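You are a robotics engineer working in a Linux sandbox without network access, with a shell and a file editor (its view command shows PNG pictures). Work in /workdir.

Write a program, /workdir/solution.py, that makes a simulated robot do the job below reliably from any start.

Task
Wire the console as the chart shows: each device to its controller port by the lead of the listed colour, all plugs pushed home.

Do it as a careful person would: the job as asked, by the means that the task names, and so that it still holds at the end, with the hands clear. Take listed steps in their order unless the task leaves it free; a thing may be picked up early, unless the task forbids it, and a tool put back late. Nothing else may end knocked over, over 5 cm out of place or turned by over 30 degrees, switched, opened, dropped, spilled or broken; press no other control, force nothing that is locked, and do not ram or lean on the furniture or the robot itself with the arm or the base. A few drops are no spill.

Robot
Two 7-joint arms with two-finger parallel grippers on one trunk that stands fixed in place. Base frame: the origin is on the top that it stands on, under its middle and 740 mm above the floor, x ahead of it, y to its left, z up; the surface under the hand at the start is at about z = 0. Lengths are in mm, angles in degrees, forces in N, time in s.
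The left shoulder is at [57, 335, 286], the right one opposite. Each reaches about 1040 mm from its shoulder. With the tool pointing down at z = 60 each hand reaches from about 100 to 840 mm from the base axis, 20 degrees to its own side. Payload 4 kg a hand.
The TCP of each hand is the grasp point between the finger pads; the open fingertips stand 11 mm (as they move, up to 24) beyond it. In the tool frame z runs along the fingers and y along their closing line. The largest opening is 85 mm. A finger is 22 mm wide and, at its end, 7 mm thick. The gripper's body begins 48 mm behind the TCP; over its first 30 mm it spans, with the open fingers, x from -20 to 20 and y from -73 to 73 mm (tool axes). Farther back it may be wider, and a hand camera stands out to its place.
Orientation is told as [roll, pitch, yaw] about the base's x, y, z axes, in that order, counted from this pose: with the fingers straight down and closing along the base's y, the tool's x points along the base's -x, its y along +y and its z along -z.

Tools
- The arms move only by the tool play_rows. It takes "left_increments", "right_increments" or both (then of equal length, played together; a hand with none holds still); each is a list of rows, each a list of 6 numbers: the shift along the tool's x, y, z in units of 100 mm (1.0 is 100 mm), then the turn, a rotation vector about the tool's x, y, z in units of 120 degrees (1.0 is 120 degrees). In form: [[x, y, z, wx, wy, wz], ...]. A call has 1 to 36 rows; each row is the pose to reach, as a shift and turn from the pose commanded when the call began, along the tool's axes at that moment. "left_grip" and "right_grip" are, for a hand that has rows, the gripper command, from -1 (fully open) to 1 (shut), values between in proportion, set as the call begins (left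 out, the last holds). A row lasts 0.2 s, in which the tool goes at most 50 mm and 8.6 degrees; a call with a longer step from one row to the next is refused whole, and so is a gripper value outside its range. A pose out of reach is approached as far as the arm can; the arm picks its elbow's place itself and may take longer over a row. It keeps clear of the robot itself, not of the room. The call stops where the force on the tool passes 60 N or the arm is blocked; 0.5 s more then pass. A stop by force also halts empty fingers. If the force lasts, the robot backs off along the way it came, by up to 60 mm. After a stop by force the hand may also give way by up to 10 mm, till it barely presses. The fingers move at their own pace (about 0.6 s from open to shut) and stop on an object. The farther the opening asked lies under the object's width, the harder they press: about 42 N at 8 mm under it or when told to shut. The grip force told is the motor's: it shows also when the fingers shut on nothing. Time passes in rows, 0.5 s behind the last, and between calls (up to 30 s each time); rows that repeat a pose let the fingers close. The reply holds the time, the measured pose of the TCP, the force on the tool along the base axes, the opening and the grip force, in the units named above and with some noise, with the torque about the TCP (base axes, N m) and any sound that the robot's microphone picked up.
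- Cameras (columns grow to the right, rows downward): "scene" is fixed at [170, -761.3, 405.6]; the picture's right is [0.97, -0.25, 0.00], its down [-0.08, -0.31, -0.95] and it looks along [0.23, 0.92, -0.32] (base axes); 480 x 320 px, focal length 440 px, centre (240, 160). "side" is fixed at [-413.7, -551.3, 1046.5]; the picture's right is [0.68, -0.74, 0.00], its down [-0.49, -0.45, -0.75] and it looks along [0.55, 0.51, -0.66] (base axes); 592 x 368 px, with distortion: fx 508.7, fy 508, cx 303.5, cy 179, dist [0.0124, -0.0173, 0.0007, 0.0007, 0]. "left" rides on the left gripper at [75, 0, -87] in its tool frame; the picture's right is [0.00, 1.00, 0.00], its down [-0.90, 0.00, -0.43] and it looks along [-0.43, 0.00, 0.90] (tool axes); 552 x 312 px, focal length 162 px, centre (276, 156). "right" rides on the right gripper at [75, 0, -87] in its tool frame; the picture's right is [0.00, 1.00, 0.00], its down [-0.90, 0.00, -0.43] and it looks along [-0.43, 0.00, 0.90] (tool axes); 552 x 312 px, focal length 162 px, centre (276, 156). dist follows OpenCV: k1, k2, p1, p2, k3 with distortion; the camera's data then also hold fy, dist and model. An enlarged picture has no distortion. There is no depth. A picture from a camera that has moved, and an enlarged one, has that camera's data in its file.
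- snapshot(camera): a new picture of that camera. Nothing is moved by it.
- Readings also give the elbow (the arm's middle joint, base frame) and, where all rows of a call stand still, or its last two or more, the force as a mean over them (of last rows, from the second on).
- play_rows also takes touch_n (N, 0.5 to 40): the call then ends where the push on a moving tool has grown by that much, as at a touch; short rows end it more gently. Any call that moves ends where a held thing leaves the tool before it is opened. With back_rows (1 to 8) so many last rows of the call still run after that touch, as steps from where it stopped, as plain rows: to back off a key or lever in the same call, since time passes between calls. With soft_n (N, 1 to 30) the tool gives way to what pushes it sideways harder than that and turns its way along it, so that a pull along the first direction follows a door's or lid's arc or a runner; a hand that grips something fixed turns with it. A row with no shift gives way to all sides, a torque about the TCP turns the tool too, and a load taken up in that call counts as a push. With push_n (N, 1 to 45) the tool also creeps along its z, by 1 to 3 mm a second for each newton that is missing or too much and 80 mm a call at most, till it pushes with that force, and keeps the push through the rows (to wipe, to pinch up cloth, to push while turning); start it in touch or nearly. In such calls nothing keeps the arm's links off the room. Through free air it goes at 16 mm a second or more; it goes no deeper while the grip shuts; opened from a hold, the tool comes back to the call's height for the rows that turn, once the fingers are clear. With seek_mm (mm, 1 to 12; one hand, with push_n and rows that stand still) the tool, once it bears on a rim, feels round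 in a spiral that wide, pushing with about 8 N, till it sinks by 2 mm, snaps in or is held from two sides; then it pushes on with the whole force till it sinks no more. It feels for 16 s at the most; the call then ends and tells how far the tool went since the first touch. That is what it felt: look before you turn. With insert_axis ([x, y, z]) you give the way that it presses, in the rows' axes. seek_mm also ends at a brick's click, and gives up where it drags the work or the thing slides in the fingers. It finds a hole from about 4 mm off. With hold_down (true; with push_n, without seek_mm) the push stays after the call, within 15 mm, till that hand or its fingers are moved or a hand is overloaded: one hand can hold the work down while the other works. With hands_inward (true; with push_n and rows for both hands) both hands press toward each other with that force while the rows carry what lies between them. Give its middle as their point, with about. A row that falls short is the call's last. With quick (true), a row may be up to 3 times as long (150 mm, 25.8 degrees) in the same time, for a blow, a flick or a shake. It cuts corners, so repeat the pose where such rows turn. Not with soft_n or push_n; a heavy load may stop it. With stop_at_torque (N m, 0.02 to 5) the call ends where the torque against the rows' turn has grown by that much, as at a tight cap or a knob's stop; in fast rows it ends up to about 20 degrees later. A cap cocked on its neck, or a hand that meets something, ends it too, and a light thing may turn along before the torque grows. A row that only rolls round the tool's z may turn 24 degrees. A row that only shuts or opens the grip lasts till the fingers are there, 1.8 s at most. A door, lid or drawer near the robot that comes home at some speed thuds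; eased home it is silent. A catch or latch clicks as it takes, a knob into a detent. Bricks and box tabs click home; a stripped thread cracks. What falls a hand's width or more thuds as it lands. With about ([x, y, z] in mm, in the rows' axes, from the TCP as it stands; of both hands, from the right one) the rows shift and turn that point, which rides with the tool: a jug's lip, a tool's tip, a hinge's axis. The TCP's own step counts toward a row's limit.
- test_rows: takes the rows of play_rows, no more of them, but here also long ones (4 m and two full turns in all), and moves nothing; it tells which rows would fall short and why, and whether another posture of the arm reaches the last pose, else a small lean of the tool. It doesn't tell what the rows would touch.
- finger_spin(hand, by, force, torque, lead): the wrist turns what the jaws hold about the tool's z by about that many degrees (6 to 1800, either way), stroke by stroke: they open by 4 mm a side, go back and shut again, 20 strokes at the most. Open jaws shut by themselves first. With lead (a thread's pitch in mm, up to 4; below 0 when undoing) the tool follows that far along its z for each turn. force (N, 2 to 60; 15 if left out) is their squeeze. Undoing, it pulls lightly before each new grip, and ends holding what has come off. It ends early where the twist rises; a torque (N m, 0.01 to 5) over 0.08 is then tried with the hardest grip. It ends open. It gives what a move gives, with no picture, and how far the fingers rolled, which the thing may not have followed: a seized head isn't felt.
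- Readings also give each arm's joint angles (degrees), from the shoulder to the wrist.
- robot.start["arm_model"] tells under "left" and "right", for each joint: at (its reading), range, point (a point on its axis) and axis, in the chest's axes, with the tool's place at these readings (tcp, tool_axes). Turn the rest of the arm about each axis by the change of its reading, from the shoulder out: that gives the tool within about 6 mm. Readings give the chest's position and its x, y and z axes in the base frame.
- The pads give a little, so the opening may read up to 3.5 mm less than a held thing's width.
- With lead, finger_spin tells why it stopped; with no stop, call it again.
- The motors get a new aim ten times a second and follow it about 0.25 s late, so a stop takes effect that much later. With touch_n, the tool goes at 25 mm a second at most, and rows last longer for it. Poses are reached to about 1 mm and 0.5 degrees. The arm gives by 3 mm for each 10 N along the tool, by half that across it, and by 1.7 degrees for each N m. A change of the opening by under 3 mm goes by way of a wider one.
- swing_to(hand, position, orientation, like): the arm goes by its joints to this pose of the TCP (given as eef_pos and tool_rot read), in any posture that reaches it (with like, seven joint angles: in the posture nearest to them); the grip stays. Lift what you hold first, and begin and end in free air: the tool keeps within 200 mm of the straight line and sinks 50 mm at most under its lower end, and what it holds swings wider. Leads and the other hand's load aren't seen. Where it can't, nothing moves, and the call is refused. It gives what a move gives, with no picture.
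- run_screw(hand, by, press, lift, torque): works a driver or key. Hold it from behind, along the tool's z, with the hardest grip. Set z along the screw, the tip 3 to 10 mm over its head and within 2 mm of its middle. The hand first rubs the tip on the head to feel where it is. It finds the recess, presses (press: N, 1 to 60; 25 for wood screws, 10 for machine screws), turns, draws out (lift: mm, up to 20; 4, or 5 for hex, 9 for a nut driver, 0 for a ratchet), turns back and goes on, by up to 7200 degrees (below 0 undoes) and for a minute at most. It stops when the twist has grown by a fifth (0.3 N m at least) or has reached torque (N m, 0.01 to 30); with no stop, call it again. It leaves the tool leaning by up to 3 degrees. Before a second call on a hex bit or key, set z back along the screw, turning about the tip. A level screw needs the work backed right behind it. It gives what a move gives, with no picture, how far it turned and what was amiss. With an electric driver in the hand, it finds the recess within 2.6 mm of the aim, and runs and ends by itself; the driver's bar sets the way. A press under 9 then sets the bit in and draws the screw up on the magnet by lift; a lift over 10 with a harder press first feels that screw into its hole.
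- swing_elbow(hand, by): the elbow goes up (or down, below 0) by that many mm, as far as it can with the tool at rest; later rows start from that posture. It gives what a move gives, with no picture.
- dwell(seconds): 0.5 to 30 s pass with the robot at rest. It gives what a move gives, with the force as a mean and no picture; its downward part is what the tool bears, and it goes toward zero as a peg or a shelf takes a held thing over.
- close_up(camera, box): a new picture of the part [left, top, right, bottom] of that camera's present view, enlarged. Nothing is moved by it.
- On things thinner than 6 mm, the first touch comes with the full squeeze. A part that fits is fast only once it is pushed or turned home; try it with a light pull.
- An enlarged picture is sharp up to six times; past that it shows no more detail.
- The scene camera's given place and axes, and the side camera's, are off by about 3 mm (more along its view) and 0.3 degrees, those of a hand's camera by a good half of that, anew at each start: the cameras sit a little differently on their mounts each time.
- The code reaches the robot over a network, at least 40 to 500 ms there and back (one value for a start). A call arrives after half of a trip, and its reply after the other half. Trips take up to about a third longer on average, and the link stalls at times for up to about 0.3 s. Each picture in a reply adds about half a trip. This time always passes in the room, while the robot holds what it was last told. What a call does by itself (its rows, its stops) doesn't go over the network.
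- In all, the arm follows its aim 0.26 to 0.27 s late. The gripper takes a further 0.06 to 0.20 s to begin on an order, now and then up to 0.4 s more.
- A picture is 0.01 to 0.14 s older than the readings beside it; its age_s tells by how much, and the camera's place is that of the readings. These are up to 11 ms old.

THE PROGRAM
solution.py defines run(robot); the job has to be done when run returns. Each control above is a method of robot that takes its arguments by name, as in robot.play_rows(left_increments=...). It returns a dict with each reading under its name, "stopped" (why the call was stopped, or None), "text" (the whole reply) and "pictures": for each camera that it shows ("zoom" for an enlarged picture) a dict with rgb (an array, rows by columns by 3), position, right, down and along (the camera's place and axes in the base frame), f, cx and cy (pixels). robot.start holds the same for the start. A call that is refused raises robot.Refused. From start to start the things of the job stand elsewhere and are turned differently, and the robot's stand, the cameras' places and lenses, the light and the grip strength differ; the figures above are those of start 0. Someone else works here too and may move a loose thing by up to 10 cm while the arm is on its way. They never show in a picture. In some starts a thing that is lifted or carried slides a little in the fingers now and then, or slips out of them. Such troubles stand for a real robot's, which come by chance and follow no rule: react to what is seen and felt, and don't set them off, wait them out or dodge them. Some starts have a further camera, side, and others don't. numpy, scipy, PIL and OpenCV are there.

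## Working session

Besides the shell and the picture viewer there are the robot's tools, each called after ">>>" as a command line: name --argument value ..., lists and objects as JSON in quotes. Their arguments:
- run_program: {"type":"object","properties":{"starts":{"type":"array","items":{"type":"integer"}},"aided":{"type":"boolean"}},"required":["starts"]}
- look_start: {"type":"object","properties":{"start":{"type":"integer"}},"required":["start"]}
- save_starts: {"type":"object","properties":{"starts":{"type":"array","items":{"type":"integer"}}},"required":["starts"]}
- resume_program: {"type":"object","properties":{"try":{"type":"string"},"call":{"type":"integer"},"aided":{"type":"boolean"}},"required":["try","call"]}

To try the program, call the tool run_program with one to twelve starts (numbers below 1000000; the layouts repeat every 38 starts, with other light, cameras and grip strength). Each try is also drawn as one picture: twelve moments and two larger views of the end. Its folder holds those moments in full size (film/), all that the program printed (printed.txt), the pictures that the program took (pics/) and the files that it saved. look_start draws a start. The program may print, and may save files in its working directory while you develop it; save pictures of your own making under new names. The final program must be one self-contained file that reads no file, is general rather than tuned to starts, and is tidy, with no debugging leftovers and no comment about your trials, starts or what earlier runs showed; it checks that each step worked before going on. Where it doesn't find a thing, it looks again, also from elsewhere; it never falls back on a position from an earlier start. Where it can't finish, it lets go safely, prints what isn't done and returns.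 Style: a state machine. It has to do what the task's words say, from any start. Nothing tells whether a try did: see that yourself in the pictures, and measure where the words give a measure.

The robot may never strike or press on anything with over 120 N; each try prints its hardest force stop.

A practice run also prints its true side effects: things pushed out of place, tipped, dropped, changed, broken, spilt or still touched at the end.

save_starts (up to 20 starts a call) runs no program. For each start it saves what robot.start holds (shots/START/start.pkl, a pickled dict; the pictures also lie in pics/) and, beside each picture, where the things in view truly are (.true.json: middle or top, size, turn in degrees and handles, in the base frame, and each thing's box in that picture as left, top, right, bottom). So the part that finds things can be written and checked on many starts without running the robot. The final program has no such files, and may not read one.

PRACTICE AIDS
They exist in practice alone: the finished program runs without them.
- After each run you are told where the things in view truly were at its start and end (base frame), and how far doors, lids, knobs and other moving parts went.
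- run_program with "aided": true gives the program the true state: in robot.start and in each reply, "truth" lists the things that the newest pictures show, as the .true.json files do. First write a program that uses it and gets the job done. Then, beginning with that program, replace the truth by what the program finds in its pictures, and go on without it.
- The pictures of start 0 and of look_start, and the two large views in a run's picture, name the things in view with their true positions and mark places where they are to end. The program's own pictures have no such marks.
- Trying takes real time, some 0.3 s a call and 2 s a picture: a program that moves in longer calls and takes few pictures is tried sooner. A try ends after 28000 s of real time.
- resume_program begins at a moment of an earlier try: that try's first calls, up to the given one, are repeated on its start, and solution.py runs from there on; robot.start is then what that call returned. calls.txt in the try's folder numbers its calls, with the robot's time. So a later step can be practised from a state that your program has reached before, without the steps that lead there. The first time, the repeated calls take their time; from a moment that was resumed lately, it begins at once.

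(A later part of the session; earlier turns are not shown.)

```bash
cd /workdir; cat dev/src/g_plan.py dev/src/f_table.py
```

```text
# ---------------------------------------------------------------- planning

PLUGGING_SLANTS = (35, 30, 42, 50)
CARRYING_SLANTS = (90, 70, 110, 50, 130, 35, 145)
BITE, STANDOFF, DROP, LIFT, HOVER, BACK = 5.3, 70.0, 18.0, 75.0, 95.0, 45.0
HANGING, LANDING, TRAIL, PIN_DOWN = 490.0, 335.0, 330.0, -89.0
ANEW, HOPELESS = 300.0, 900.0


def grip_of(slant, flipped=False, back=0.0):
    """A plug in the tool frame, taken with the fingers at this angle to it and their tips just off the ground."""
    acute = np.radians(min(slant, 180 - slant))
    if slant in PLUGGING_SLANTS and not flipped:
        corner = FACE - 4.4 - 2 * PAD_HALF * np.sin(acute)
    else:
        corner = (FACE + REAR) / 2 - np.sign(90.1 - slant) * min(BITE * (np.tan(acute) - 1 / np.tan(acute)) / 2, PAD_HALF)
    sine, cosine = np.sin(np.radians(slant)), np.cos(np.radians(slant))
    axis, up = np.array([sine, 0, cosine]), np.array([cosine, 0, -sine])
    middle = np.array([-PAD_HALF * np.sign(90.1 - slant), 0, FINGERTIP]) + BITE * up + (back - corner) * axis
    mirror = [-1 if flipped else 1, 1, 1]
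    return Plug(middle * mirror, axis * mirror)


def on_cord(grip):
    """Whether this grip has the lead by its cord, behind the plug."""
    return (FINGERTIP * UP - grip.middle) @ grip.axis < REAR - PAD_HALF


def girths(grip):
    """The least and the most that the opening reads with a lead in this grip."""
    return (1.2, 7.0) if on_cord(grip) else (10.5, 15.5)


def taking_pose(plug, grip):
    """The hand's pose that holds a lying plug by this grip; also for many plugs at once."""
    axes = frame(-UP, plug.axis) @ frame(UP, grip.axis).T
    return plug.middle - axes @ grip.middle, axes


def seated_pose(socket, grip, side):
    """The hand's pose that has the held plug home in the socket, with the camera on the given side."""
    axes = frame(heading(side), -UP) @ frame(-UP, grip.axis).T
    return socket - axes @ grip.at(FACE), axes


def standoff(position, axes, distance=STANDOFF):
    """Where the hand waits before it takes a plug, which it sees from there just beyond the fingertips."""
    if axes[2, 0] > 0.3:
        return position - distance * axes @ unit([0.15, 0, 1]) + DROP * UP
    return position - distance * axes @ unit([0.45, 0, 1])


def nearness(points, places):
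    """The cost of being near places that have been tried before."""
    distances = np.linalg.norm(points[:, None, :2] - np.reshape(places, (-1, 3))[:, :2], axis=-1)
    return 250 * ramp(distances, 70, 20).sum(1)


@dataclass
class Step:
    """A way for the hand to work: its pose and opening, its grip, and the posture to begin from."""
    position: np.ndarray
    axes: np.ndarray
    width: float
    grip: Plug
    posture: np.ndarray
    cost: float

    @property
    def plug(self):
        return self.grip.to_base(self.position, self.axes)

    @property
    def level_axes(self):
        """The level directions toward the camera's side and across the fingers."""
        return unit(self.axes[:, :2].T * [1, 1, 0])


def best_of(steps, count=12):
    return sorted(steps, key=lambda step: step.cost)[:count]


class Planner:
    """Chooses how to take, carry, lay down and plug in."""

    def __init__(self, room, table, hand):
        self.room, self.table, self.hand = room, table, hand
        self.failed = []

    def steps(self, position, axes, width, grip, postures, cost):
        """The steps at a pose, one for each posture; none where the hand has failed before."""
        if not len(postures) or any(np.linalg.norm(position - step.position) < 7
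                                    and angle_between(axes.T, step.axes.T).max() < 20 for step in self.failed):
            return []
        return [Step(position, axes, width, grip, q, cost + strain) for q, strain in zip(postures, self.hand.strain(postures))]

    def from_here(self, steps, weight=1.0):
        """The best of the steps, counting the way to them."""
        for step in steps:
            step.cost += weight * joint_travel(step.posture, self.hand.joints)
        return best_of(steps)

    def brush(self, position, axes, width):
        """The cost of the hand's brushing the cords of standing plugs."""
        return 3 * max(-hand_to_balls(position[None], axes[None], width, self.room.arches())[0], 0)

    def free_run(self, position, axes, width, way, clearance):
        """How far along a way, given as its end, the hand keeps this clearance."""
        path = position + np.outer(np.linspace(0, 1, 40), way)
        free = hand_fits(self.room, path, axes, width) > clearance
        return path[max(np.argmin(np.r_[free, False]) - 1, 0)]

    # ---- taking

    def room_to_take(self, plug, grip):
        """The opening with which the hand fits around a lying plug, and the clearance it has then."""
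        position, axes = taking_pose(plug, grip)
        above = position + DROP * UP
        path = np.vstack([position + np.outer([0, 0.5, 2], DROP * UP), np.linspace(above, standoff(position, axes), 4)])
        room = copy.copy(self.room)
        room.lying = [other for other in room.lying if np.linalg.norm(other.middle - plug.middle) > 9]
        widths = np.array([OPEN, AJAR]) - 8 * on_cord(grip)
        wide, narrow = (hand_fits(room, path, axes, width).min() for width in widths)
        return (widths[0], wide) if wide > min(3, narrow - 1) else (widths[1], narrow - 1)

    def takings(self, plug, grip, view=None):
        """The ways to take a lying plug by this grip."""
        position, axes = taking_pose(plug, grip)
        width, gap = self.room_to_take(plug, grip)
        if gap < 0:
            return []
        cost = 15 * max(4 - gap, 0) + self.brush(position, axes, width)
        if view:
            tips = grid(np.arange(-PAD_HALF, 12, 4), np.outer((-1, 1), width / 2 + np.array([-3, 2, 7])).ravel(), (FINGERTIP,))
            feet = position + tips @ axes.T
            feet = feet[feet[:, 2] < feet[:, 2].min() + 5]
            feet[:, 2] = plug.middle[2] - 4.5
            cost += 1500 * clutter(view, self.room, feet).mean()
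        for distance in (STANDOFF, 0.55 * STANDOFF):
            wait = standoff(position, axes, distance)
            q = self.hand.stances(wait, axes, [position - wait, position + LIFT * UP - wait])
            if len(q):
                return self.steps(position, axes, width, grip, q, cost + STANDOFF - distance)
        return []

    def direct(self, plugs, name, view, cord_way):
        """The best ways to take one of the plugs so that it can be plugged in."""
        steps = []
        for slant in PLUGGING_SLANTS:
            grip = grip_of(slant)
            takings = [step for plug in plugs for step in self.takings(plug, grip, view)]
            ends = self.pluggings(name, grip, cord_way) if takings else []
            postures, costs = np.array([end.posture for end in ends]), np.array([end.cost for end in ends])
            for step in takings if ends else ():
                step.cost += (0.5 * joint_travel(step.posture, postures) + costs).min() + 5 * abs(slant - PLUGGING_SLANTS[0])
                steps.append(step)
            if min((step.cost for step in steps), default=np.inf) < 150:
                break
        return self.from_here(steps, 0.3)

    def aside(self, plugs, view, back=0.0):
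        """The best ways to take one of the plugs, or the cord this far behind it, only to lay it down elsewhere."""
        steps = []
        for plug, slant, flipped in itertools.product(plugs, CARRYING_SLANTS, (False, True)):
            for step in self.takings(plug, grip_of(slant, flipped, back), view):
                step.cost += 2 * abs(slant - 90)
                steps.append(step)
        return self.from_here(steps, 0.3)

    def pinches(self, plugs, colour, view, length):
        """The best ways to take the cord within this length of one of the plugs."""
        steps = []
        for plug in plugs:
            for step in self.aside(list(trace_cord(view, self.room, plug, colour, length))[::2], view, PINCH):
                step.cost += ANEW + np.linalg.norm(step.plug.middle - plug.middle)
                steps.append(step)
        return best_of(steps)

    def trouble(self, plug):
        """What it would cost to take a plug that lay like this: ANEW if only to lay it down again."""
        for slant in (35, 50):
            steps = self.takings(plug, grip_of(slant))
            if steps:
                return min(best_of(steps)[0].cost + 5 * (slant - 35), ANEW - 50)
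        return ANEW if any(self.takings(plug, grip_of(90, flipped)) for flipped in (False, True)) else HOPELESS

    # ---- plugging in

    def room_to_plug(self, position, axes):
        path = position + np.vstack([np.outer([0, 15, 30, 50, HOVER], UP), np.outer([-20, -BACK], axes[:, 2])])
        return hand_fits(self.room, path, axes, AJAR + 2).min()

    def pluggings(self, name, grip, cord_way):
        """The ways to bring a held plug home; its cord leaves on the side away from the camera."""
        steps, socket, balls = [], self.room.socket(name), self.room.fixed_balls()
        for side in np.arange(0, 360, 15) + self.room.console.yaw:
            position, axes = seated_pose(socket, grip, side)
            gap = self.room_to_plug(position, axes)
            if gap > 1:
                q = self.hand.stances(position + HOVER * UP, axes, [-HOVER * UP, -HOVER * UP - BACK * axes[:, 2]])
                sight = segment_distance(balls[:, :3], socket, position + 22 * UP + axes @ CAMERA_AT) - balls[:, 3]
                cost = (15 * max(4 - gap, 0) + self.brush(position, axes, AJAR) + 10 * np.clip(8 - sight.min(), 0, 8)
                        + 0.004 * angle_between(-heading(side), cord_way) ** 2)
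                steps += self.steps(position, axes, AJAR + 2, grip, q, cost)
        return steps

    def passings(self, point, grip, goal, pitch):
        """Postures, best first, in which the held plug's cord hangs near the point; the plug is best at this pitch."""
        found, costs = [], []
        for side, tilt in grid(np.arange(0, 360, 20), (PIN_DOWN, -45, 0)):
            level = np.cos(np.radians(tilt))
            plug = Plug(point + (30 + 20 * level) * heading(side) + (FACE + 64 * level) * UP, heading(side, tilt))
            found.append(self.hand.arm.postures(*taking_pose(plug, grip)))
            costs += [3 * abs(tilt - pitch)] * len(found[-1])
        q = np.vstack(found)
        if not len(q):
            return q
        order = np.argsort(np.hypot(joint_travel(q, self.hand.joints), joint_travel(q, goal)) + self.hand.strain(q) + costs)
        return q[order[self.hand.gap(q)[order] > 20]][:6]

    # ---- laying down

    def spots(self, colour, least):
        """Points of the table with this much room around them, and the room that each has."""
        points = self.room.console.to_base(grid(np.arange(-460, 421, 20), np.arange(-320, 321, 20), (RADIUS,)))
        free = np.minimum(self.table.room_at(points, colour), self.room.to_furniture(points + 70 * UP) - 45)
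        keep = (free > least) & ~self.room.on_console(points, least)
        return points[keep], free[keep]

    def landing(self, colour, names, avoid):
        """Which socket the first plug of a lead goes to, and how the other one is to land on the way there."""
        points, free = self.spots(colour, 10)
        retake, choices = grip_of(PLUGGING_SLANTS[0]), []
        for name in names:
            away = (points - self.room.socket(name)) * [1, 1, 0]
            plugs, reach = Plug(points, unit(away)), np.linalg.norm(away, axis=1)
            costs = 5 * np.maximum(75 - free, 0) + 1.5 * np.abs(reach - 0.63 * CORD) + nearness(points, avoid)
            costs[(reach > 0.74 * CORD) | (reach < 0.35 * CORD)] += HOPELESS
            costs[self.hand.arm.slack(plugs.at(TIP) + HANGING * UP, TOOL_DOWN) < -30] += HOPELESS
            order = np.argsort(costs)[:80]
            pose = taking_pose(plugs[order], retake)
            awkward = (self.hand.arm.slack(*pose) < 30) | (hand_fits(self.room, *pose, OPEN) < 3)
            for k in order[np.argsort(costs[order] + ANEW / 2 * awkward)[:8]]:
                short = Plug(plugs[k].at(-30), plugs[k].axis)
                troubles = [self.trouble(plug) for plug in (plugs[k].turned(-30), short, plugs[k].turned(30))]
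                choices.append((costs[k] + np.mean(troubles), name, plugs[k]))
        if not choices:
            raise Setback("there is no room on the table for the lead")
        return min(choices, key=lambda choice: choice[0])[1:]

    def layings(self, colour, grip, anchor, avoid):
        """The best ways to lay the held plug on bare table so that it can be taken at a slant.

        A plug stays as it is laid only if its cord trails behind it: from the anchor, or else from
        the place where the other plug is landed first.
        """
        points, free = self.spots(colour, 18)
        azimuths = np.arange(0, 360, 20)
        plugs = Plug(points.repeat(len(azimuths), 0), np.tile(heading(azimuths), (len(points), 1)))
        costs = 6 * np.maximum(50 - free.repeat(len(azimuths)), 0) + nearness(plugs.middle, avoid)
        if anchor is None:
            trail = plugs.middle - np.multiply.outer(np.linspace(0.2, 1, 5) * TRAIL, plugs.axis)
            bare = self.table.room_at(trail[-1], colour)
            costs += 3 * np.maximum(50 - bare, 0) + 0.2 * np.linalg.norm(trail[-1] - self.hand.pose[0], axis=1)
            costs[(bare < 8) | self.room.on_console(trail, 30).any(0) | (self.room.to_furniture(trail + 70 * UP) < 50).any(0)
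                  | (self.hand.arm.slack(trail[-1] + HANGING * UP, TOOL_DOWN) < 10)] = np.inf
        else:
            drawn = (plugs.middle - anchor) * [1, 1, 0]
            reach = np.linalg.norm(drawn, axis=1)
            costs += 4 * np.maximum(angle_between(plugs.axis, drawn) - 10, 0) + 1.5 * np.abs(reach - 0.7 * CORD)
            costs[reach > 0.8 * CORD] = np.inf
        retake = grip_of(PLUGGING_SLANTS[0])
        for later, least in ((retake, 35), (grip, 15)):
            costs[self.hand.arm.slack(*taking_pose(plugs, later)) < least] = np.inf
        steps, places = [], 0
        for batch in np.array_split(np.argsort(costs)[:np.isfinite(costs).sum()], 30):
            for k in batch[hand_fits(self.room, *taking_pose(plugs[batch], retake), OPEN + 16) > 5] if len(batch) else ():
                ways = self.takings(plugs[k], grip)
                if not ways or self.trouble(plugs[k]) >= ANEW:
                    continue
                trouble = np.mean([self.trouble(plugs[k].turned(angle)) for angle in (-25, 25)])
                for step in ways:
                    step.cost += costs[k] + 2 * trouble
                steps, places = steps + ways, places + 1
                if places > 24:
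                    return self.from_here(steps, 0.3)
        return self.from_here(steps, 0.3)


class Table:
    """What the latest pictures showed of the table top."""
    CELL, CORNER, SIZE = 2.5, np.array([-100.0, -600.0]), (900, 1350)

    def __init__(self):
        self.points = sheet(*(low + np.arange(0, size, self.CELL) for low, size in zip(self.CORNER, self.SIZE)), 2.0)
        self.shares = {name: np.zeros(self.points.shape[:2], np.float32) for name in (*COLOURS, "wood")}

    def note(self, view, room):
        pixels = view.project(self.points)
        steep = np.linalg.norm(self.points - view.position, axis=-1) < 1.8 * view.position[2]
        seen = view.sees(self.points) & steep & ~room.on_console(view.at_height(pixels, DECK), 5)
        for name, share in self.shares.items():
            share[seen] = lookup(view.colours[name], pixels[seen])

    def room_at(self, points, colour):
        """How far the table is bare around each point, but for the lead of this colour."""
        wood = self.shares["wood"]
        others = np.max([self.shares[name] for name in COLOURS if name not in (colour, "white")], 0)
        own = cv2.dilate(self.shares[colour], cv2.getStructuringElement(cv2.MORPH_ELLIPSE, (13, 13))) > 0.4
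        own &= cv2.dilate(others, np.ones((3, 3))) < 0.2
        bare = (wood > 0.5) | (own & (cv2.GaussianBlur(wood, (0, 0), 10) > 0.55))
        distance = self.CELL * cv2.distanceTransform(bare.astype(np.uint8), cv2.DIST_L2, 5)
        return lookup(distance, (points[..., :2] - self.CORNER) / self.CELL)
```

```bash
cd /workdir; ls runs/015_start5; cat dev/at.py | head -60; cat dev/wrap.py; cat dev/replay.py
```

```text
calls.txt
film
film.pkl
film.png
log.pkl
pics
printed.txt
solution.py
# at.py RUNSTART:n,n ... : the program's picture at (or first after) my call number n; fN = film frame
import sys,pickle
from lib import *
I=[];N=[];cols=3;W=552;C={}
for a in sys.argv[1:]:
    if a.startswith('cols='): cols=int(a[5:]); continue
    if a.startswith('w='): W=int(a[2:]); continue
    r,ns=a.split(':'); r=r if 'start' in r else r.replace('_','_start')
    L=C.get(r) or C.setdefault(r,readlog(r))
    for n in ns.split(','):
        if n[0]=='f':
            F=pickle.load(open(f'/workdir/runs/{r}/film.pkl','rb')); lo,hi=map(int,n[1:].split('-'))
            P=[(k,cv2.imdecode(j,-1)) for k,j in F if lo<=k<=hi]
        else:
            lo,hi=map(int,n.split('-')) if '-' in n else (int(n),10**6)
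            P=[(k,list(L[k][2]['pictures'].values())[0]['rgb']) for k in range(lo,min(hi+1,len(L))) if L[k][2].get('pictures')]
            if '-' not in n: P=P[:1]
        for k,i in P: I.append(cv2.resize(i,(W,int(W*i.shape[0]/i.shape[1])),interpolation=cv2.INTER_AREA)); N.append(f'{r[9:]}:{k}')
mont(I,cols,'/workdir/view/a.png',N)


# ======== DEV RECORDER
import pickle as _pk, time as _tm, traceback as _tb
class _Rec:
    def __init__(s, robot):
        s.r = robot; s.start = robot.start; s.Refused = robot.Refused; s.log = [('start', {}, s._slim(robot.start), 0)]; s.n = 0; s.film = []
        s.cam = 'side' if 'side' in s.start['pictures'] else 'scene'; p = s.start['pictures'][s.cam]
        l = (grid((130, 520), (-250, 330), (0, 260)) - p['position']) @ np.column_stack([p[k] for k in ('right', 'down', 'along')]); px = [p['cx'], p['cy']] + p['f'] * l[:, :2] / l[:, 2:]
        sz = p['rgb'].shape[1::-1]; s.box = np.clip([px.min(0), px.max(0)], 0, sz).ravel().tolist()
    def _slim(s, o):
        o = dict(o); o['pictures'] = {k: {**v, 'rgb': cv2.imencode('.png', v['rgb'])[1]} for k, v in o.get('pictures', {}).items()}; return o
    def __getattr__(s, name):
        def f(**kw):
            t = _tm.time(); s.n += 1
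            try: o = getattr(s.r, name)(**kw)
            except s.r.Refused as e:
                print(f'   [{s.n}] {name} REFUSED', e); s.log.append((name, kw, {'refused': str(e)}, 0)); raise
            s.log.append((name, kw, s._slim(o), _tm.time() - t))
            if 'left_eef_pos' in o:
                h = 'right' if kw.get('hand') == 'right' or 'right_increments' in kw else 'left'
                ex = [l[:150] for l in o['text'].split('\n') if not l.startswith(('time_s', 'left_', 'right_', 'chest', 'left joints', 'right joints'))]
                print(f'   [{s.n}] t={o["time_s"]} ({_tm.time()-t:.0f}) {name[:5]} {h[0]}', o[h + '_eef_pos'], 'F', o[h + '_force'], 'w', o[h + '_grip_width'], 'q', np.round(o[h + '_joint angles']).astype(int).tolist(), *ex)
                if name == 'swing_to' and h == 'left' and o['left_grip_width'] < 15:
                    z = s.r.close_up(camera=s.cam, box=s.box); s.film.append((s.n, cv2.imencode('.jpg', z['pictures']['zoom']['rgb'])[1])); s.log[-1][2]['film_truth'] = z.get('truth')
            else: print(f'   [{s.n}] {name}')
            return o
        return f
_run = run
def run(robot):
    r = _Rec(robot); t = _tm.time()
    try: _run(r)
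    except Exception: print(_tb.format_exc())
    _pk.dump(r.log, open('log.pkl', 'wb'))
    _pk.dump(r.film, open('film.pkl', 'wb'))
    print(' ' * 4000 + 'real %.0f s' % (_tm.time() - t))
# replay(run, n): runs that try's own solution.py against its log up to call n; returns (module, job)
import pickle,glob,types,sys,io,contextlib
import numpy as np, cv2
class Stop(BaseException): pass
def replay(run,n,quiet=True):
    d=glob.glob(f'/workdir/runs/{run}')[0]
    L=pickle.load(open(d+'/log.pkl','rb'))
    for _,kw,o,t in L:
        for p in o.get('pictures',{}).values(): p['rgb']=cv2.imdecode(p['rgb'],-1)
    M=types.ModuleType('old'); sys.modules['old']=M
    exec(open(d+'/solution.py').read().split('# ======== DEV')[0],M.__dict__)
    class R:
        class Refused(Exception): pass
        start=L[0][2]; i=0
        def __getattr__(s,name):
            def f(**kw):
                s.i+=1
                if s.i>n or s.i>=len(L): raise Stop()
                assert L[s.i][0]==name,(s.i,L[s.i][0],name)
                if 'refused' in L[s.i][2]: raise s.Refused(L[s.i][2]['refused'])
                return L[s.i][2]
            return f
    job=M.Job(R())
    try:
        with contextlib.redirect_stdout(io.StringIO() if quiet else sys.stdout): job.run()
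    except Stop: pass
    return M,job,L
```

```bash
cd /workdir; awk '/\[47[0-9]\]/,/\[520\]/' runs/015_start5/printed.txt | cut -c1-200 | head -90
```

```text
   [470] t=1019.3 (6) swing l [265.4, 524.7, 107.1] F [-0.5, 0.6, 0.0] w 12.6 q [-80, 26, -23, 126, -12, 40, 129]
   laying 1 [-440.  -20.] -155 308
   [471] t=1020.8 (2) play_ l [281.2, 494.2, 45.7] F [0.9, -0.6, 0.0] w 12.6 q [-74, 35, -23, 132, -13, 24, 127]
   [472] t=1022.7 (3) play_ l [281.9, 496.1, 27.8] F [0.0, -0.6, -0.7] w 12.6 q [-74, 39, -23, 132, -13, 20, 127]
   [473] t=1023.7 (1) play_ l [282.0, 496.1, 27.7] F [-0.2, -0.1, -0.7] w 25.5 q [-74, 39, -23, 132, -13, 20, 127]
   [474] t=1024.9 (1) play_ l [281.2, 495.7, 102.6] F [0.3, -0.9, 0.7] w 25.5 q [-77, 26, -25, 129, -14, 36, 125]
   [475] t=1029.0 (2) swing l [222.0, 494.5, 233.4] F [-0.1, 0.4, 0.4] w 25.5 q [-90, -10, -28, 130, -15, 56, 70]
   [476] close_up
   found [(-436.0, -19.0, 6.0, 171)]
   [477] t=1034.2 (3) swing l [287.2, 526.0, 106.7] F [-0.5, 0.4, 0.2] w 25.5 q [-79, 35, -38, 115, 9, 52, 131]
Taking blue at [-436.  -19.] slant 110 cost 63 False 
   [478] close_up
   near 1.0 [ 0.1 -0.1] 0.0
   [479] t=1038.1 (2) play_ l [285.5, 493.7, 46.4] F [0.6, 0.6, -0.7] w 25.5 q [-73, 40, -32, 123, 12, 38, 127]
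   [480] t=1040.1 (1) play_ l [283.8, 491.1, 28.0] F [-0.6, 0.0, 0.6] w 25.5 q [-71, 43, -31, 124, 13, 34, 127]
   [481] t=1041.3 (1) play_ l [283.8, 491.1, 28.1] F [0.0, -0.6, 0.8] w 12.6 q [-71, 43, -31, 124, 13, 34, 127]
   [482] t=1042.5 (2) play_ l [284.8, 490.7, 103.1] F [-0.9, -0.5, -0.4] w 12.6 q [-77, 33, -38, 121, 7, 47, 129]
   [483] t=1049.8 (7) swing l [346.8, 511.9, 107.1] F [0.1, 0.1, 0.5] w 12.6 q [-66, 29, -22, 120, -14, 40, 118]
   laying 2 [-420.   60.] -155 334
   [484] t=1051.4 (2) play_ l [364.4, 482.8, 45.7] F [-0.8, 0.0, -0.8] w 12.6 q [-60, 37, -22, 124, -15, 26, 116]
   [485] t=1053.2 (3) play_ l [363.4, 483.1, 28.0] F [0.1, -0.6, 0.3] w 12.6 q [-60, 40, -22, 124, -14, 23, 117]
   [486] t=1054.3 (2) play_ l [363.2, 482.8, 28.1] F [0.0, 0.2, -0.7] w 25.4 q [-60, 40, -22, 125, -14, 22, 116]
   [487] t=1055.5 (1) play_ l [363.4, 482.5, 101.8] F [1.3, 0.5, -0.1] w 25.4 q [-62, 29, -23, 122, -15, 36, 113]
   [488] t=1060.4 (2) swing l [302.9, 481.5, 233.2] F [-0.5, -0.2, 0.4] w 25.4 q [-46, -2, -8, 124, -7, 52, 43]
   [489] close_up
   found [(-416.0, 59.0, 6.0, 158)]
   [490] t=1066.4 (3) swing l [371.8, 501.8, 89.2] F [-0.1, 0.6, 0.5] w 25.4 q [-45, 28, -22, 120, 19, 34, 117]
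Taking blue at [-416.   59.] slant 90 cost 22 False 
   [491] close_up
   near 1.0 [-0.4  0.1] 0.0
   [492] t=1069.4 (2) play_ l [362.8, 474.3, 43.3] F [-0.2, -0.1, -0.7] w 25.4 q [-37, 33, -16, 126, 22, 23, 110]
   [493] t=1071.5 (1) play_ l [363.3, 474.4, 25.0] F [0.4, 0.3, 0.7] w 25.4 q [-36, 35, -14, 127, 24, 20, 108]
   [494] t=1072.5 (1) play_ l [363.2, 474.7, 25.1] F [0.2, -0.3, 0.1] w 12.9 q [-36, 35, -14, 127, 24, 20, 108]
   [495] t=1073.9 (2) play_ l [363.2, 475.7, 101.2] F [-0.2, 0.3, -0.5] w 12.9 q [-43, 25, -23, 123, 17, 35, 115]
   [496] t=1082.5 (9) swing l [417.4, 435.0, 127.4] F [-0.7, 0.2, -0.4] w 12.9 q [-47, 19, -22, 134, -37, 14, 88]
   [497] swing_to REFUSED it found no way there; nothing moved
   [498] t=1092.7 (18) swing l [527.2, 351.0, 89.9] F [-1.2, -1.1, 0.8] w 12.9 q [18, 39, 32, 100, -27, 49, -93]
   laying 3 [-300.  200.] 25 510
   [499] t=1094.1 (3) play_ l [512.2, 375.1, 43.7] F [-1.8, -2.1, 0.0] w 12.9 q [13, 42, 29, 105, -30, 41, -87]
   [500] t=1096.0 (4) play_ l [512.3, 375.0, 24.9] F [-3.0, -2.0, 2.6] w 12.9 q [12, 45, 28, 105, -32, 39, -86]
   [501] t=1097.0 (2) play_ l [512.6, 375.5, 24.9] F [-0.9, -0.9, 0.7] w 26.8 q [13, 44, 28, 105, -32, 38, -86]
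   [502] t=1098.2 (3) play_ l [513.2, 374.0, 101.4] F [0.3, -0.8, -0.2] w 26.8 q [16, 37, 33, 102, -26, 49, -91]
   [503] t=1102.7 (12) swing l [572.2, 370.0, 229.1] F [-8.3, -4.9, -4.6] w 26.8 q [21, 45, 53, 68, -30, 91, -152]
   [504] t=1112.3 (10) swing l [513.9, 374.2, 248.8] F [0.0, 0.5, -0.2] w 26.2 q [7, 26, 19, 85, -8, 75, 13] heard: thud
   [505] close_up
   found [(-316.0, 175.0, 6.0, 37)]
   [506] t=1119.3 (4) swing l [473.1, 410.7, 161.9] F [0.6, -0.3, 0.2] w 26.2 q [-8, 14, -1, 133, 51, 6, 2]
   [507] t=1123.4 (2) swing l [432.7, 448.2, 73.1] F [-0.2, -0.4, 0.0] w 26.2 q [-56, 49, 0, 122, 110, -58, -10]
Taking blue at [-316.  175.] slant 35 cost 232 True 
   [508] close_up
   near 1.0 [ 0.3 -1. ] 0.0
   [509] t=1127.2 (2) play_ l [475.9, 399.8, 41.1] F [0.1, 0.2, 0.0] w 26.2 q [-50, 54, -5, 123, 97, -51, -4]
   [510] t=1129.3 (1) play_ l [476.6, 401.9, 23.1] F [0.0, -0.7, 0.3] w 26.2 q [-50, 57, -5, 122, 96, -51, -2]
   [511] t=1130.5 (1) play_ l [476.6, 401.9, 23.1] F [0.5, -0.7, -0.6] w 13.0 q [-50, 57, -5, 122, 96, -51, -2]
   [512] t=1131.7 (2) play_ l [477.1, 401.7, 98.8] F [-0.1, -0.3, -0.1] w 13.0 q [-50, 45, -4, 124, 103, -54, -14]
   [513] swing_to REFUSED it found no way there; nothing moved
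   [514] swing_to REFUSED it found no way there; nothing moved
   [515] swing_to REFUSED it found no way there; nothing moved
   [516] t=1137.6 (8) swing l [391.5, 316.7, 225.9] F [0.1, 0.0, 0.4] w 13.0 q [-46, 18, -7, 127, 128, -63, 40]
   [517] t=1142.2 (8) swing l [307.0, 231.2, 352.4] F [-0.1, -0.2, -0.5] w 13.0 q [-34, -19, -10, 122, 141, -76, 94]
   [518] t=1146.5 (6) swing l [337.8, 47.0, 282.8] F [0.5, -0.3, -0.1] w 13.0 q [16, 1, -8, 121, 139, -45, 82]
   [519] t=1150.1 (5) swing l [355.5, 37.5, 192.4] F [0.8, 0.3, 0.2] w 13.0 q [19, 19, -2, 119, 131, -46, 115]
   [520] t=1153.9 (6) swing l [359.9, 49.0, 182.2] F [1.2, 0.3, -0.9] w 13.0 q [31, 9, -11, 137, 99, -1, 85]
```

```bash
cd /workdir; awk '/\[636\]/,/\[725\]/' runs/015_start5/printed.txt | cut -c1-220 | head -150
```

```text
   [636] close_up
   [637] t=1414.5 (2) play_ l [403.1, 88.7, 148.0] F [-0.5, 0.9, 0.0] w 26.5 q [-8, 25, -25, 128, -60, 25, -60] stops so far: 1, the hardest at 124 N
   [638] close_up
   gauge 0.25 [-2.2  0.8 -6.2] 4
Setback in 'gauge': it can't be seen how the plug sits in the fingers.
   [639] t=1423.4 (18) swing l [358.4, 171.8, 290.5] F [-0.3, -0.6, -0.5] w 26.5 q [-12, -7, -8, 129, -47, 52, -82] stops so far: 1, the hardest at 124 N
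   [640] t=1425.3 (4) swing l [314.4, 253.8, 270.9] F [-0.7, 0.3, -0.4] w 26.5 q [-6, -4, 11, 126, -31, 66, -102] stops so far: 1, the hardest at 124 N
   [641] t=1427.3 (4) swing l [268.9, 336.1, 252.1] F [0.5, 0.2, -0.4] w 26.5 q [11, 6, 30, 117, -11, 79, -124] stops so far: 1, the hardest at 124 N
   [642] t=1430.3 (7) swing l [224.4, 418.3, 73.6] F [0.5, 0.0, -0.8] w 26.5 q [24, 55, 36, 116, -3, 65, -145] stops so far: 1, the hardest at 124 N
   laying 5 [-360. -240.] -106 236
   [643] t=1431.6 (2) play_ l [167.6, 437.9, 43.5] F [5.5, -9.3, 2.0] w 26.5 q [22, 59, 35, 126, -4, 51, -143] stops so far: 1, the hardest at 124 N
   [644] t=1433.4 (4) play_ l [168.4, 435.9, 25.7] F [7.5, -10.1, 3.1] w 26.5 q [21, 62, 34, 125, -6, 49, -143] stops so far: 1, the hardest at 124 N
   [645] t=1435.6 (4) play_ l [169.3, 433.5, 25.9] F [1.5, -1.7, 0.8] w 27.0 q [21, 61, 34, 125, -6, 50, -143] stops so far: 1, the hardest at 124 N
   [646] t=1436.9 (3) play_ l [164.5, 439.6, 100.0] F [0.9, -1.7, -0.1] w 26.5 q [25, 51, 41, 128, 0, 58, -142] stops so far: 1, the hardest at 124 N
   [647] t=1440.8 (9) swing l [391.4, 279.6, 282.9] F [0.1, 0.6, 0.5] w 25.4 q [20, 8, 4, 103, 8, 73, -118] stops so far: 1, the hardest at 124 N
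   [648] close_up
   found [(-268.0, 73.0, 6.0, -1), (-269.0, 49.0, 6.0, 3)]
Setback in 'approach': the hand has no room at the green plug.
   [649] t=1444.9 (8) swing l [208.5, 443.8, 231.3] F [3.1, -8.0, -4.0] w 25.7 q [-25, -5, 5, 128, 5, 66, -152] stops so far: 1, the hardest at 124 N
   [650] t=1448.0 (7) swing l [391.5, 279.7, 283.2] F [-0.1, -0.1, 0.3] w 25.1 q [18, 8, 3, 103, 8, 73, -118] stops so far: 1, the hardest at 124 N
   [651] t=1451.2 (6) swing l [266.3, 445.8, 221.9] F [-0.1, -0.1, -0.3] w 25.1 q [10, 13, 36, 116, 2, 73, -154] stops so far: 1, the hardest at 124 N
   [652] close_up
   [653] t=1455.1 (8) swing l [391.8, 279.9, 283.4] F [0.2, -1.1, -0.3] w 25.1 q [16, 8, 0, 103, 8, 73, -118] stops so far: 1, the hardest at 124 N
   [654] close_up
   [655] t=1462.1 (13) swing l [272.7, 351.3, 282.7] F [-0.2, -1.2, -0.2] w 25.1 q [-97, -20, -69, 115, -14, 80, -146] stops so far: 1, the hardest at 124 N
   [656] close_up
   [657] t=1471.7 (18) swing l [509.0, 327.4, 282.6] F [0.0, 0.0, -0.4] w 25.1 q [-21, 17, -28, 94, 10, 63, -9] stops so far: 1, the hardest at 124 N
   [658] close_up
   [659] t=1479.5 (15) swing l [369.4, 113.3, 283.0] F [0.4, -0.3, -0.4] w 25.1 q [3, 16, -32, 96, 0, 73, 105] stops so far: 1, the hardest at 124 N
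   [660] close_up
   [661] t=1483.7 (11) swing l [405.3, 603.1, 275.8] F [0.9, -14.1, -10.3] w 24.1 q [-44, 26, -1, 80, -6, 83, 144] stops so far: 1, the hardest at 124 N
   [662] t=1485.8 (6) swing l [467.6, 599.9, 276.2] F [-0.6, -13.4, -8.5] w 24.7 q [-35, 37, 0, 61, -1, 96, 134] stops so far: 1, the hardest at 124 N
   [663] t=1488.8 (9) swing l [341.7, 609.2, 280.4] F [1.7, -10.8, -9.0] w 24.1 q [-75, 18, -27, 94, -5, 73, 151] stops so far: 1, the hardest at 124 N
   [664] t=1491.3 (8) swing l [388.2, 669.9, 266.2] F [0.9, -15.4, -9.0] w 25.0 q [-63, 38, -16, 65, -5, 95, 128] stops so far: 1, the hardest at 124 N
   [665] t=1494.8 (6) swing l [358.8, 233.8, 269.2] F [0.1, -0.1, -0.3] w 25.0 q [-9, 37, -25, 83, -5, 103, 104] stops so far: 1, the hardest at 124 N
   [666] t=1497.8 (7) swing l [331.1, -202.2, 272.0] F [-0.5, 0.6, -1.0] w 25.0 q [40, 43, -28, 58, -3, 79, 80] heard: pop stops so far: 1, the hardest at 124 N
   [667] close_up
Unplugging the lead, as no loose blue plug is found.
   [668] t=1501.5 (8) swing l [336.6, -3.8, 222.4] F [-0.4, -0.1, 0.5] w 25.0 q [42, 34, -8, 78, 0, 85, 49] stops so far: 1, the hardest at 124 N
   [669] t=1504.0 (7) swing l [343.6, 194.2, 173.0] F [0.8, 0.4, -1.3] w 25.0 q [43, 35, 14, 96, 3, 83, 19] stops so far: 1, the hardest at 124 N
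   side 45 cost 155
   [670] t=1505.4 (4) play_ l [359.8, 173.5, 116.3] F [-0.4, 2.1, 0.0] w 21.2 q [43, 43, 13, 93, 2, 78, 18] stops so far: 1, the hardest at 124 N
   [671] t=1508.2 (9) play_ l [350.3, 186.8, 90.9] F [1.5, -0.8, 1.1] w 21.2 q [42, 44, 13, 97, 2, 72, 18] stops so far: 1, the hardest at 124 N stopped in row 11 (left hand): the force on the tool changed by as much as 
Setback in 'regrip': the hand was stopped on its way to the standing plug.
   [672] t=1509.1 (3) play_ l [350.1, 187.1, 91.0] F [2.2, -2.1, 0.5] w 21.2 q [42, 44, 13, 97, 2, 72, 18] stops so far: 1, the hardest at 124 N
   [673] t=1510.7 (4) play_ l [349.1, 187.1, 165.8] F [-0.7, 0.3, -0.5] w 21.2 q [42, 37, 13, 94, 3, 83, 18] stops so far: 1, the hardest at 124 N
   [674] t=1520.6 (23) swing l [209.1, 446.3, 232.6] F [0.4, -1.3, 0.0] w 21.2 q [-26, -6, 4, 128, 6, 66, -152] stops so far: 1, the hardest at 124 N
   [675] close_up
   [676] t=1524.6 (7) swing l [392.0, 279.9, 282.6] F [-0.6, 0.5, 0.0] w 21.2 q [14, 8, -1, 103, 8, 73, -118] stops so far: 1, the hardest at 124 N
   [677] close_up
   found [(-266.0, -85.0, 6.0, -165)]
Unplugging the lead, as the hand has no room at the blue plug.
   [678] t=1532.4 (14) swing l [347.9, 201.2, 172.9] F [-0.4, -0.6, 0.1] w 21.2 q [4, 40, -29, 92, 10, 87, -18] stops so far: 1, the hardest at 124 N
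   side 75 cost 170
   [679] t=1533.9 (3) play_ l [372.0, 193.3, 113.6] F [0.5, 0.3, -0.3] w 20.8 q [6, 48, -27, 90, 13, 82, -18] stops so far: 1, the hardest at 124 N
   [680] t=1536.9 (7) play_ l [351.3, 200.0, 80.1] F [5.1, -2.2, 3.3] w 21.7 q [6, 49, -26, 96, 14, 74, -19] stops so far: 1, the hardest at 124 N
   [681] t=1542.5 (16) play_ l [348.6, 200.5, 78.5] F [-0.5, 0.7, -0.9] w 1.9 q [6, 49, -26, 96, 14, 74, -19] stops so far: 1, the hardest at 124 N
Setback in 'regrip': the fingers closed to 2 mm, not on a plug.
   [682] t=1543.8 (4) play_ l [349.5, 200.1, 78.8] F [3.3, 0.3, 1.7] w 22.5 q [6, 49, -26, 96, 14, 74, -19] stops so far: 1, the hardest at 124 N
   [683] t=1545.4 (4) play_ l [348.2, 200.3, 153.8] F [0.8, -0.3, 1.2] w 21.9 q [4, 42, -29, 93, 11, 84, -18] stops so far: 1, the hardest at 124 N
   [684] t=1549.2 (7) swing l [287.3, 200.9, 233.0] F [-1.3, 0.3, -1.5] w 21.9 q [-17, -8, -45, 127, -2, 51, -27] stops so far: 1, the hardest at 124 N
   [685] close_up
   [686] t=1555.2 (9) swing l [370.0, 280.0, 283.5] F [0.4, -0.4, -0.7] w 21.9 q [13, 4, -4, 108, 9, 70, -101] stops so far: 1, the hardest at 124 N
   [687] close_up
   found [(-209.0, -29.0, 6.0, 142)]
   [688] t=1561.3 (13) swing l [361.6, 298.3, 100.6] F [-6.7, 0.0, 17.0] w 24.1 q [-25, 43, -14, 105, -14, 68, -27] stops so far: 1, the hardest at 124 N
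Setback in 'approach': a swing ended early: None.
   [689] t=1564.0 (7) play_ l [360.6, 298.9, 106.4] F [-1.6, 0.4, 3.4] w 23.6 q [-25, 43, -14, 104, -15, 69, -27] stops so far: 1, the hardest at 124 N
   [690] t=1565.7 (4) play_ l [363.4, 299.1, 169.8] F [-0.2, -0.9, -0.5] w 23.3 q [-25, 35, -14, 102, -15, 77, -30] stops so far: 1, the hardest at 124 N
   [691] t=1570.6 (9) swing l [370.8, 279.8, 283.2] F [-0.3, 0.1, 0.1] w 23.3 q [16, 4, -1, 108, 9, 70, -100] stops so far: 1, the hardest at 124 N
   [692] close_up
   found [(-381.0, 64.0, 6.0, 14), (-379.0, 85.0, 6.0, 5)]
   [693] t=1581.5 (20) swing l [451.2, 450.4, 97.4] F [-0.1, 0.3, -1.3] w 23.3 q [-15, 34, -18, 111, 41, 48, 49] stops so far: 1, the hardest at 124 N
Taking green at [-381.   64.] slant 110 cost 366 False 
   [694] close_up
   near 0.69 [-0.6 -0.5] 1.0
   [695] t=1584.5 (6) play_ l [451.7, 444.4, 45.0] F [0.4, -0.4, -1.2] w 26.2 q [-12, 40, -14, 113, 46, 41, 42] stops so far: 1, the hardest at 124 N
   [696] t=1586.4 (4) play_ l [452.4, 444.7, 37.5] F [-0.1, -2.7, 2.2] w 26.2 q [-11, 41, -13, 113, 47, 40, 41] stops so far: 1, the hardest at 124 N stopped in row 6 (left hand): the force on the tool changed by as much
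Setback in 'take': the fingers came down on something.
   [697] t=1587.2 (2) play_ l [451.8, 443.8, 38.0] F [0.2, 1.4, 1.2] w 26.2 q [-11, 41, -13, 114, 47, 40, 41] stops so far: 1, the hardest at 124 N
   [698] t=1588.8 (3) play_ l [451.9, 444.5, 113.6] F [0.7, -2.0, 0.2] w 26.2 q [-15, 32, -18, 110, 40, 50, 51] stops so far: 1, the hardest at 124 N
   [699] t=1592.8 (7) swing l [370.3, 400.8, 282.9] F [0.8, 0.9, -1.7] w 26.2 q [-25, 4, -4, 107, -8, 70, 104] stops so far: 1, the hardest at 124 N
   [700] close_up
   [701] t=1600.1 (14) swing l [272.5, 351.3, 282.9] F [-0.3, 0.4, 0.0] w 26.2 q [90, -29, 65, 118, 22, 84, 147] stops so far: 1, the hardest at 124 N
   [702] close_up
   [703] t=1609.1 (15) swing l [509.3, 327.8, 282.8] F [0.0, 1.0, -0.2] w 26.2 q [24, 15, 31, 96, -10, 63, 9] stops so far: 1, the hardest at 124 N
   [704] close_up
   [705] t=1616.6 (13) swing l [370.0, 112.5, 282.8] F [0.5, 0.4, -0.2] w 26.2 q [27, 14, -2, 96, -8, 74, 114] stops so far: 1, the hardest at 124 N
   [706] close_up
   [707] t=1621.3 (9) swing l [405.6, 610.0, 282.4] F [1.3, 0.0, -0.7] w 26.2 q [-31, 25, 18, 80, -12, 83, 151] stops so far: 1, the hardest at 124 N
   [708] close_up
   found [(-377.0, 80.0, 6.0, 3), (-379.0, 64.0, 6.0, 9)]
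   [709] t=1626.5 (9) swing l [448.8, 476.1, 89.3] F [-0.5, -0.6, 0.9] w 27.0 q [-7, 32, 19, 110, -16, 40, 120] stops so far: 1, the hardest at 124 N
Taking green at [-379.   64.] slant 90 cost 590 False 
   [710] close_up
   near 0.99 [0.3 2.4] 1.0
   [711] t=1629.6 (5) play_ l [452.0, 450.3, 44.0] F [-0.7, -1.2, 2.3] w 27.0 q [-6, 37, 16, 113, -18, 32, 120] stops so far: 1, the hardest at 124 N
   [712] t=1631.3 (4) play_ l [452.1, 450.2, 37.0] F [-0.3, 0.7, 2.7] w 23.5 q [-7, 38, 15, 114, -18, 31, 120] stops so far: 1, the hardest at 124 N stopped in row 6 (left hand): the force on the tool changed by as much 
Setback in 'take': the fingers came down on something.
   [713] t=1637.0 (11) play_ l [451.7, 449.8, 37.2] F [0.8, -0.3, 1.2] w 23.3 q [-6, 38, 15, 114, -18, 31, 120] stops so far: 1, the hardest at 124 N
   [714] t=1638.6 (3) play_ l [452.3, 449.0, 110.5] F [0.5, 0.7, -1.7] w 23.3 q [-4, 29, 18, 110, -13, 42, 115] stops so far: 1, the hardest at 124 N
   [715] t=1641.4 (5) swing l [391.6, 400.8, 282.9] F [-0.2, -0.5, -1.4] w 23.3 q [-18, 9, 1, 102, -8, 73, 122] stops so far: 1, the hardest at 124 N
   [716] close_up
   found [(-380.0, 66.0, 6.0, 12)]
   [717] t=1646.4 (8) swing l [444.0, 514.7, 91.5] F [1.6, -1.8, -1.6] w 23.3 q [-56, 50, -14, 90, -23, 68, 140] stops so far: 1, the hardest at 124 N
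Taking green at [-380.   66.] slant 50 cost 580 True 
   [718] close_up
   near 0.97 [-0.6 -0.3] 3.0
   [719] t=1650.3 (7) play_ l [451.6, 461.7, 45.2] F [-0.7, 0.2, -0.3] w 26.4 q [-51, 53, -16, 96, -24, 59, 141] stops so far: 1, the hardest at 124 N
   [720] t=1652.3 (5) play_ l [452.8, 462.7, 28.3] F [1.4, -1.5, 2.7] w 26.9 q [-52, 55, -16, 95, -24, 57, 142] stops so far: 1, the hardest at 124 N
   [721] t=1654.5 (5) play_ l [451.8, 463.2, 28.4] F [-1.3, 1.0, 4.7] w 12.7 q [-52, 55, -16, 96, -24, 57, 142] stops so far: 1, the hardest at 124 N
   [722] t=1655.8 (4) play_ l [451.1, 464.1, 102.8] F [-0.5, 0.5, -0.2] w 12.7 q [-52, 47, -17, 95, -23, 65, 137] stops so far: 1, the hardest at 124 N
   landing START BUTTON [-320. -160.] -134
   [723] t=1662.9 (16) swing l [425.3, 418.9, 520.2] F [-1.7, -0.6, 0.4] w 12.7 q [-23, -6, -40, 91, 43, 83, 102] stops so far: 1, the hardest at 124 N
   [724] t=1665.7 (6) swing l [181.7, 374.5, 520.2] F [0.5, -0.4, -0.6] w 12.7 q [-24, -44, -28, 102, 22, 92, 125] stops so far: 1, the hardest at 124 N
   [725] t=1670.6 (10) swing l [199.0, 369.1, 365.5] F [0.4, -0.3, -0.9] w 12.7 q [-14, -21, -54, 123, 27, 92, 62] stops so far: 1, the hardest at 124 N
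```

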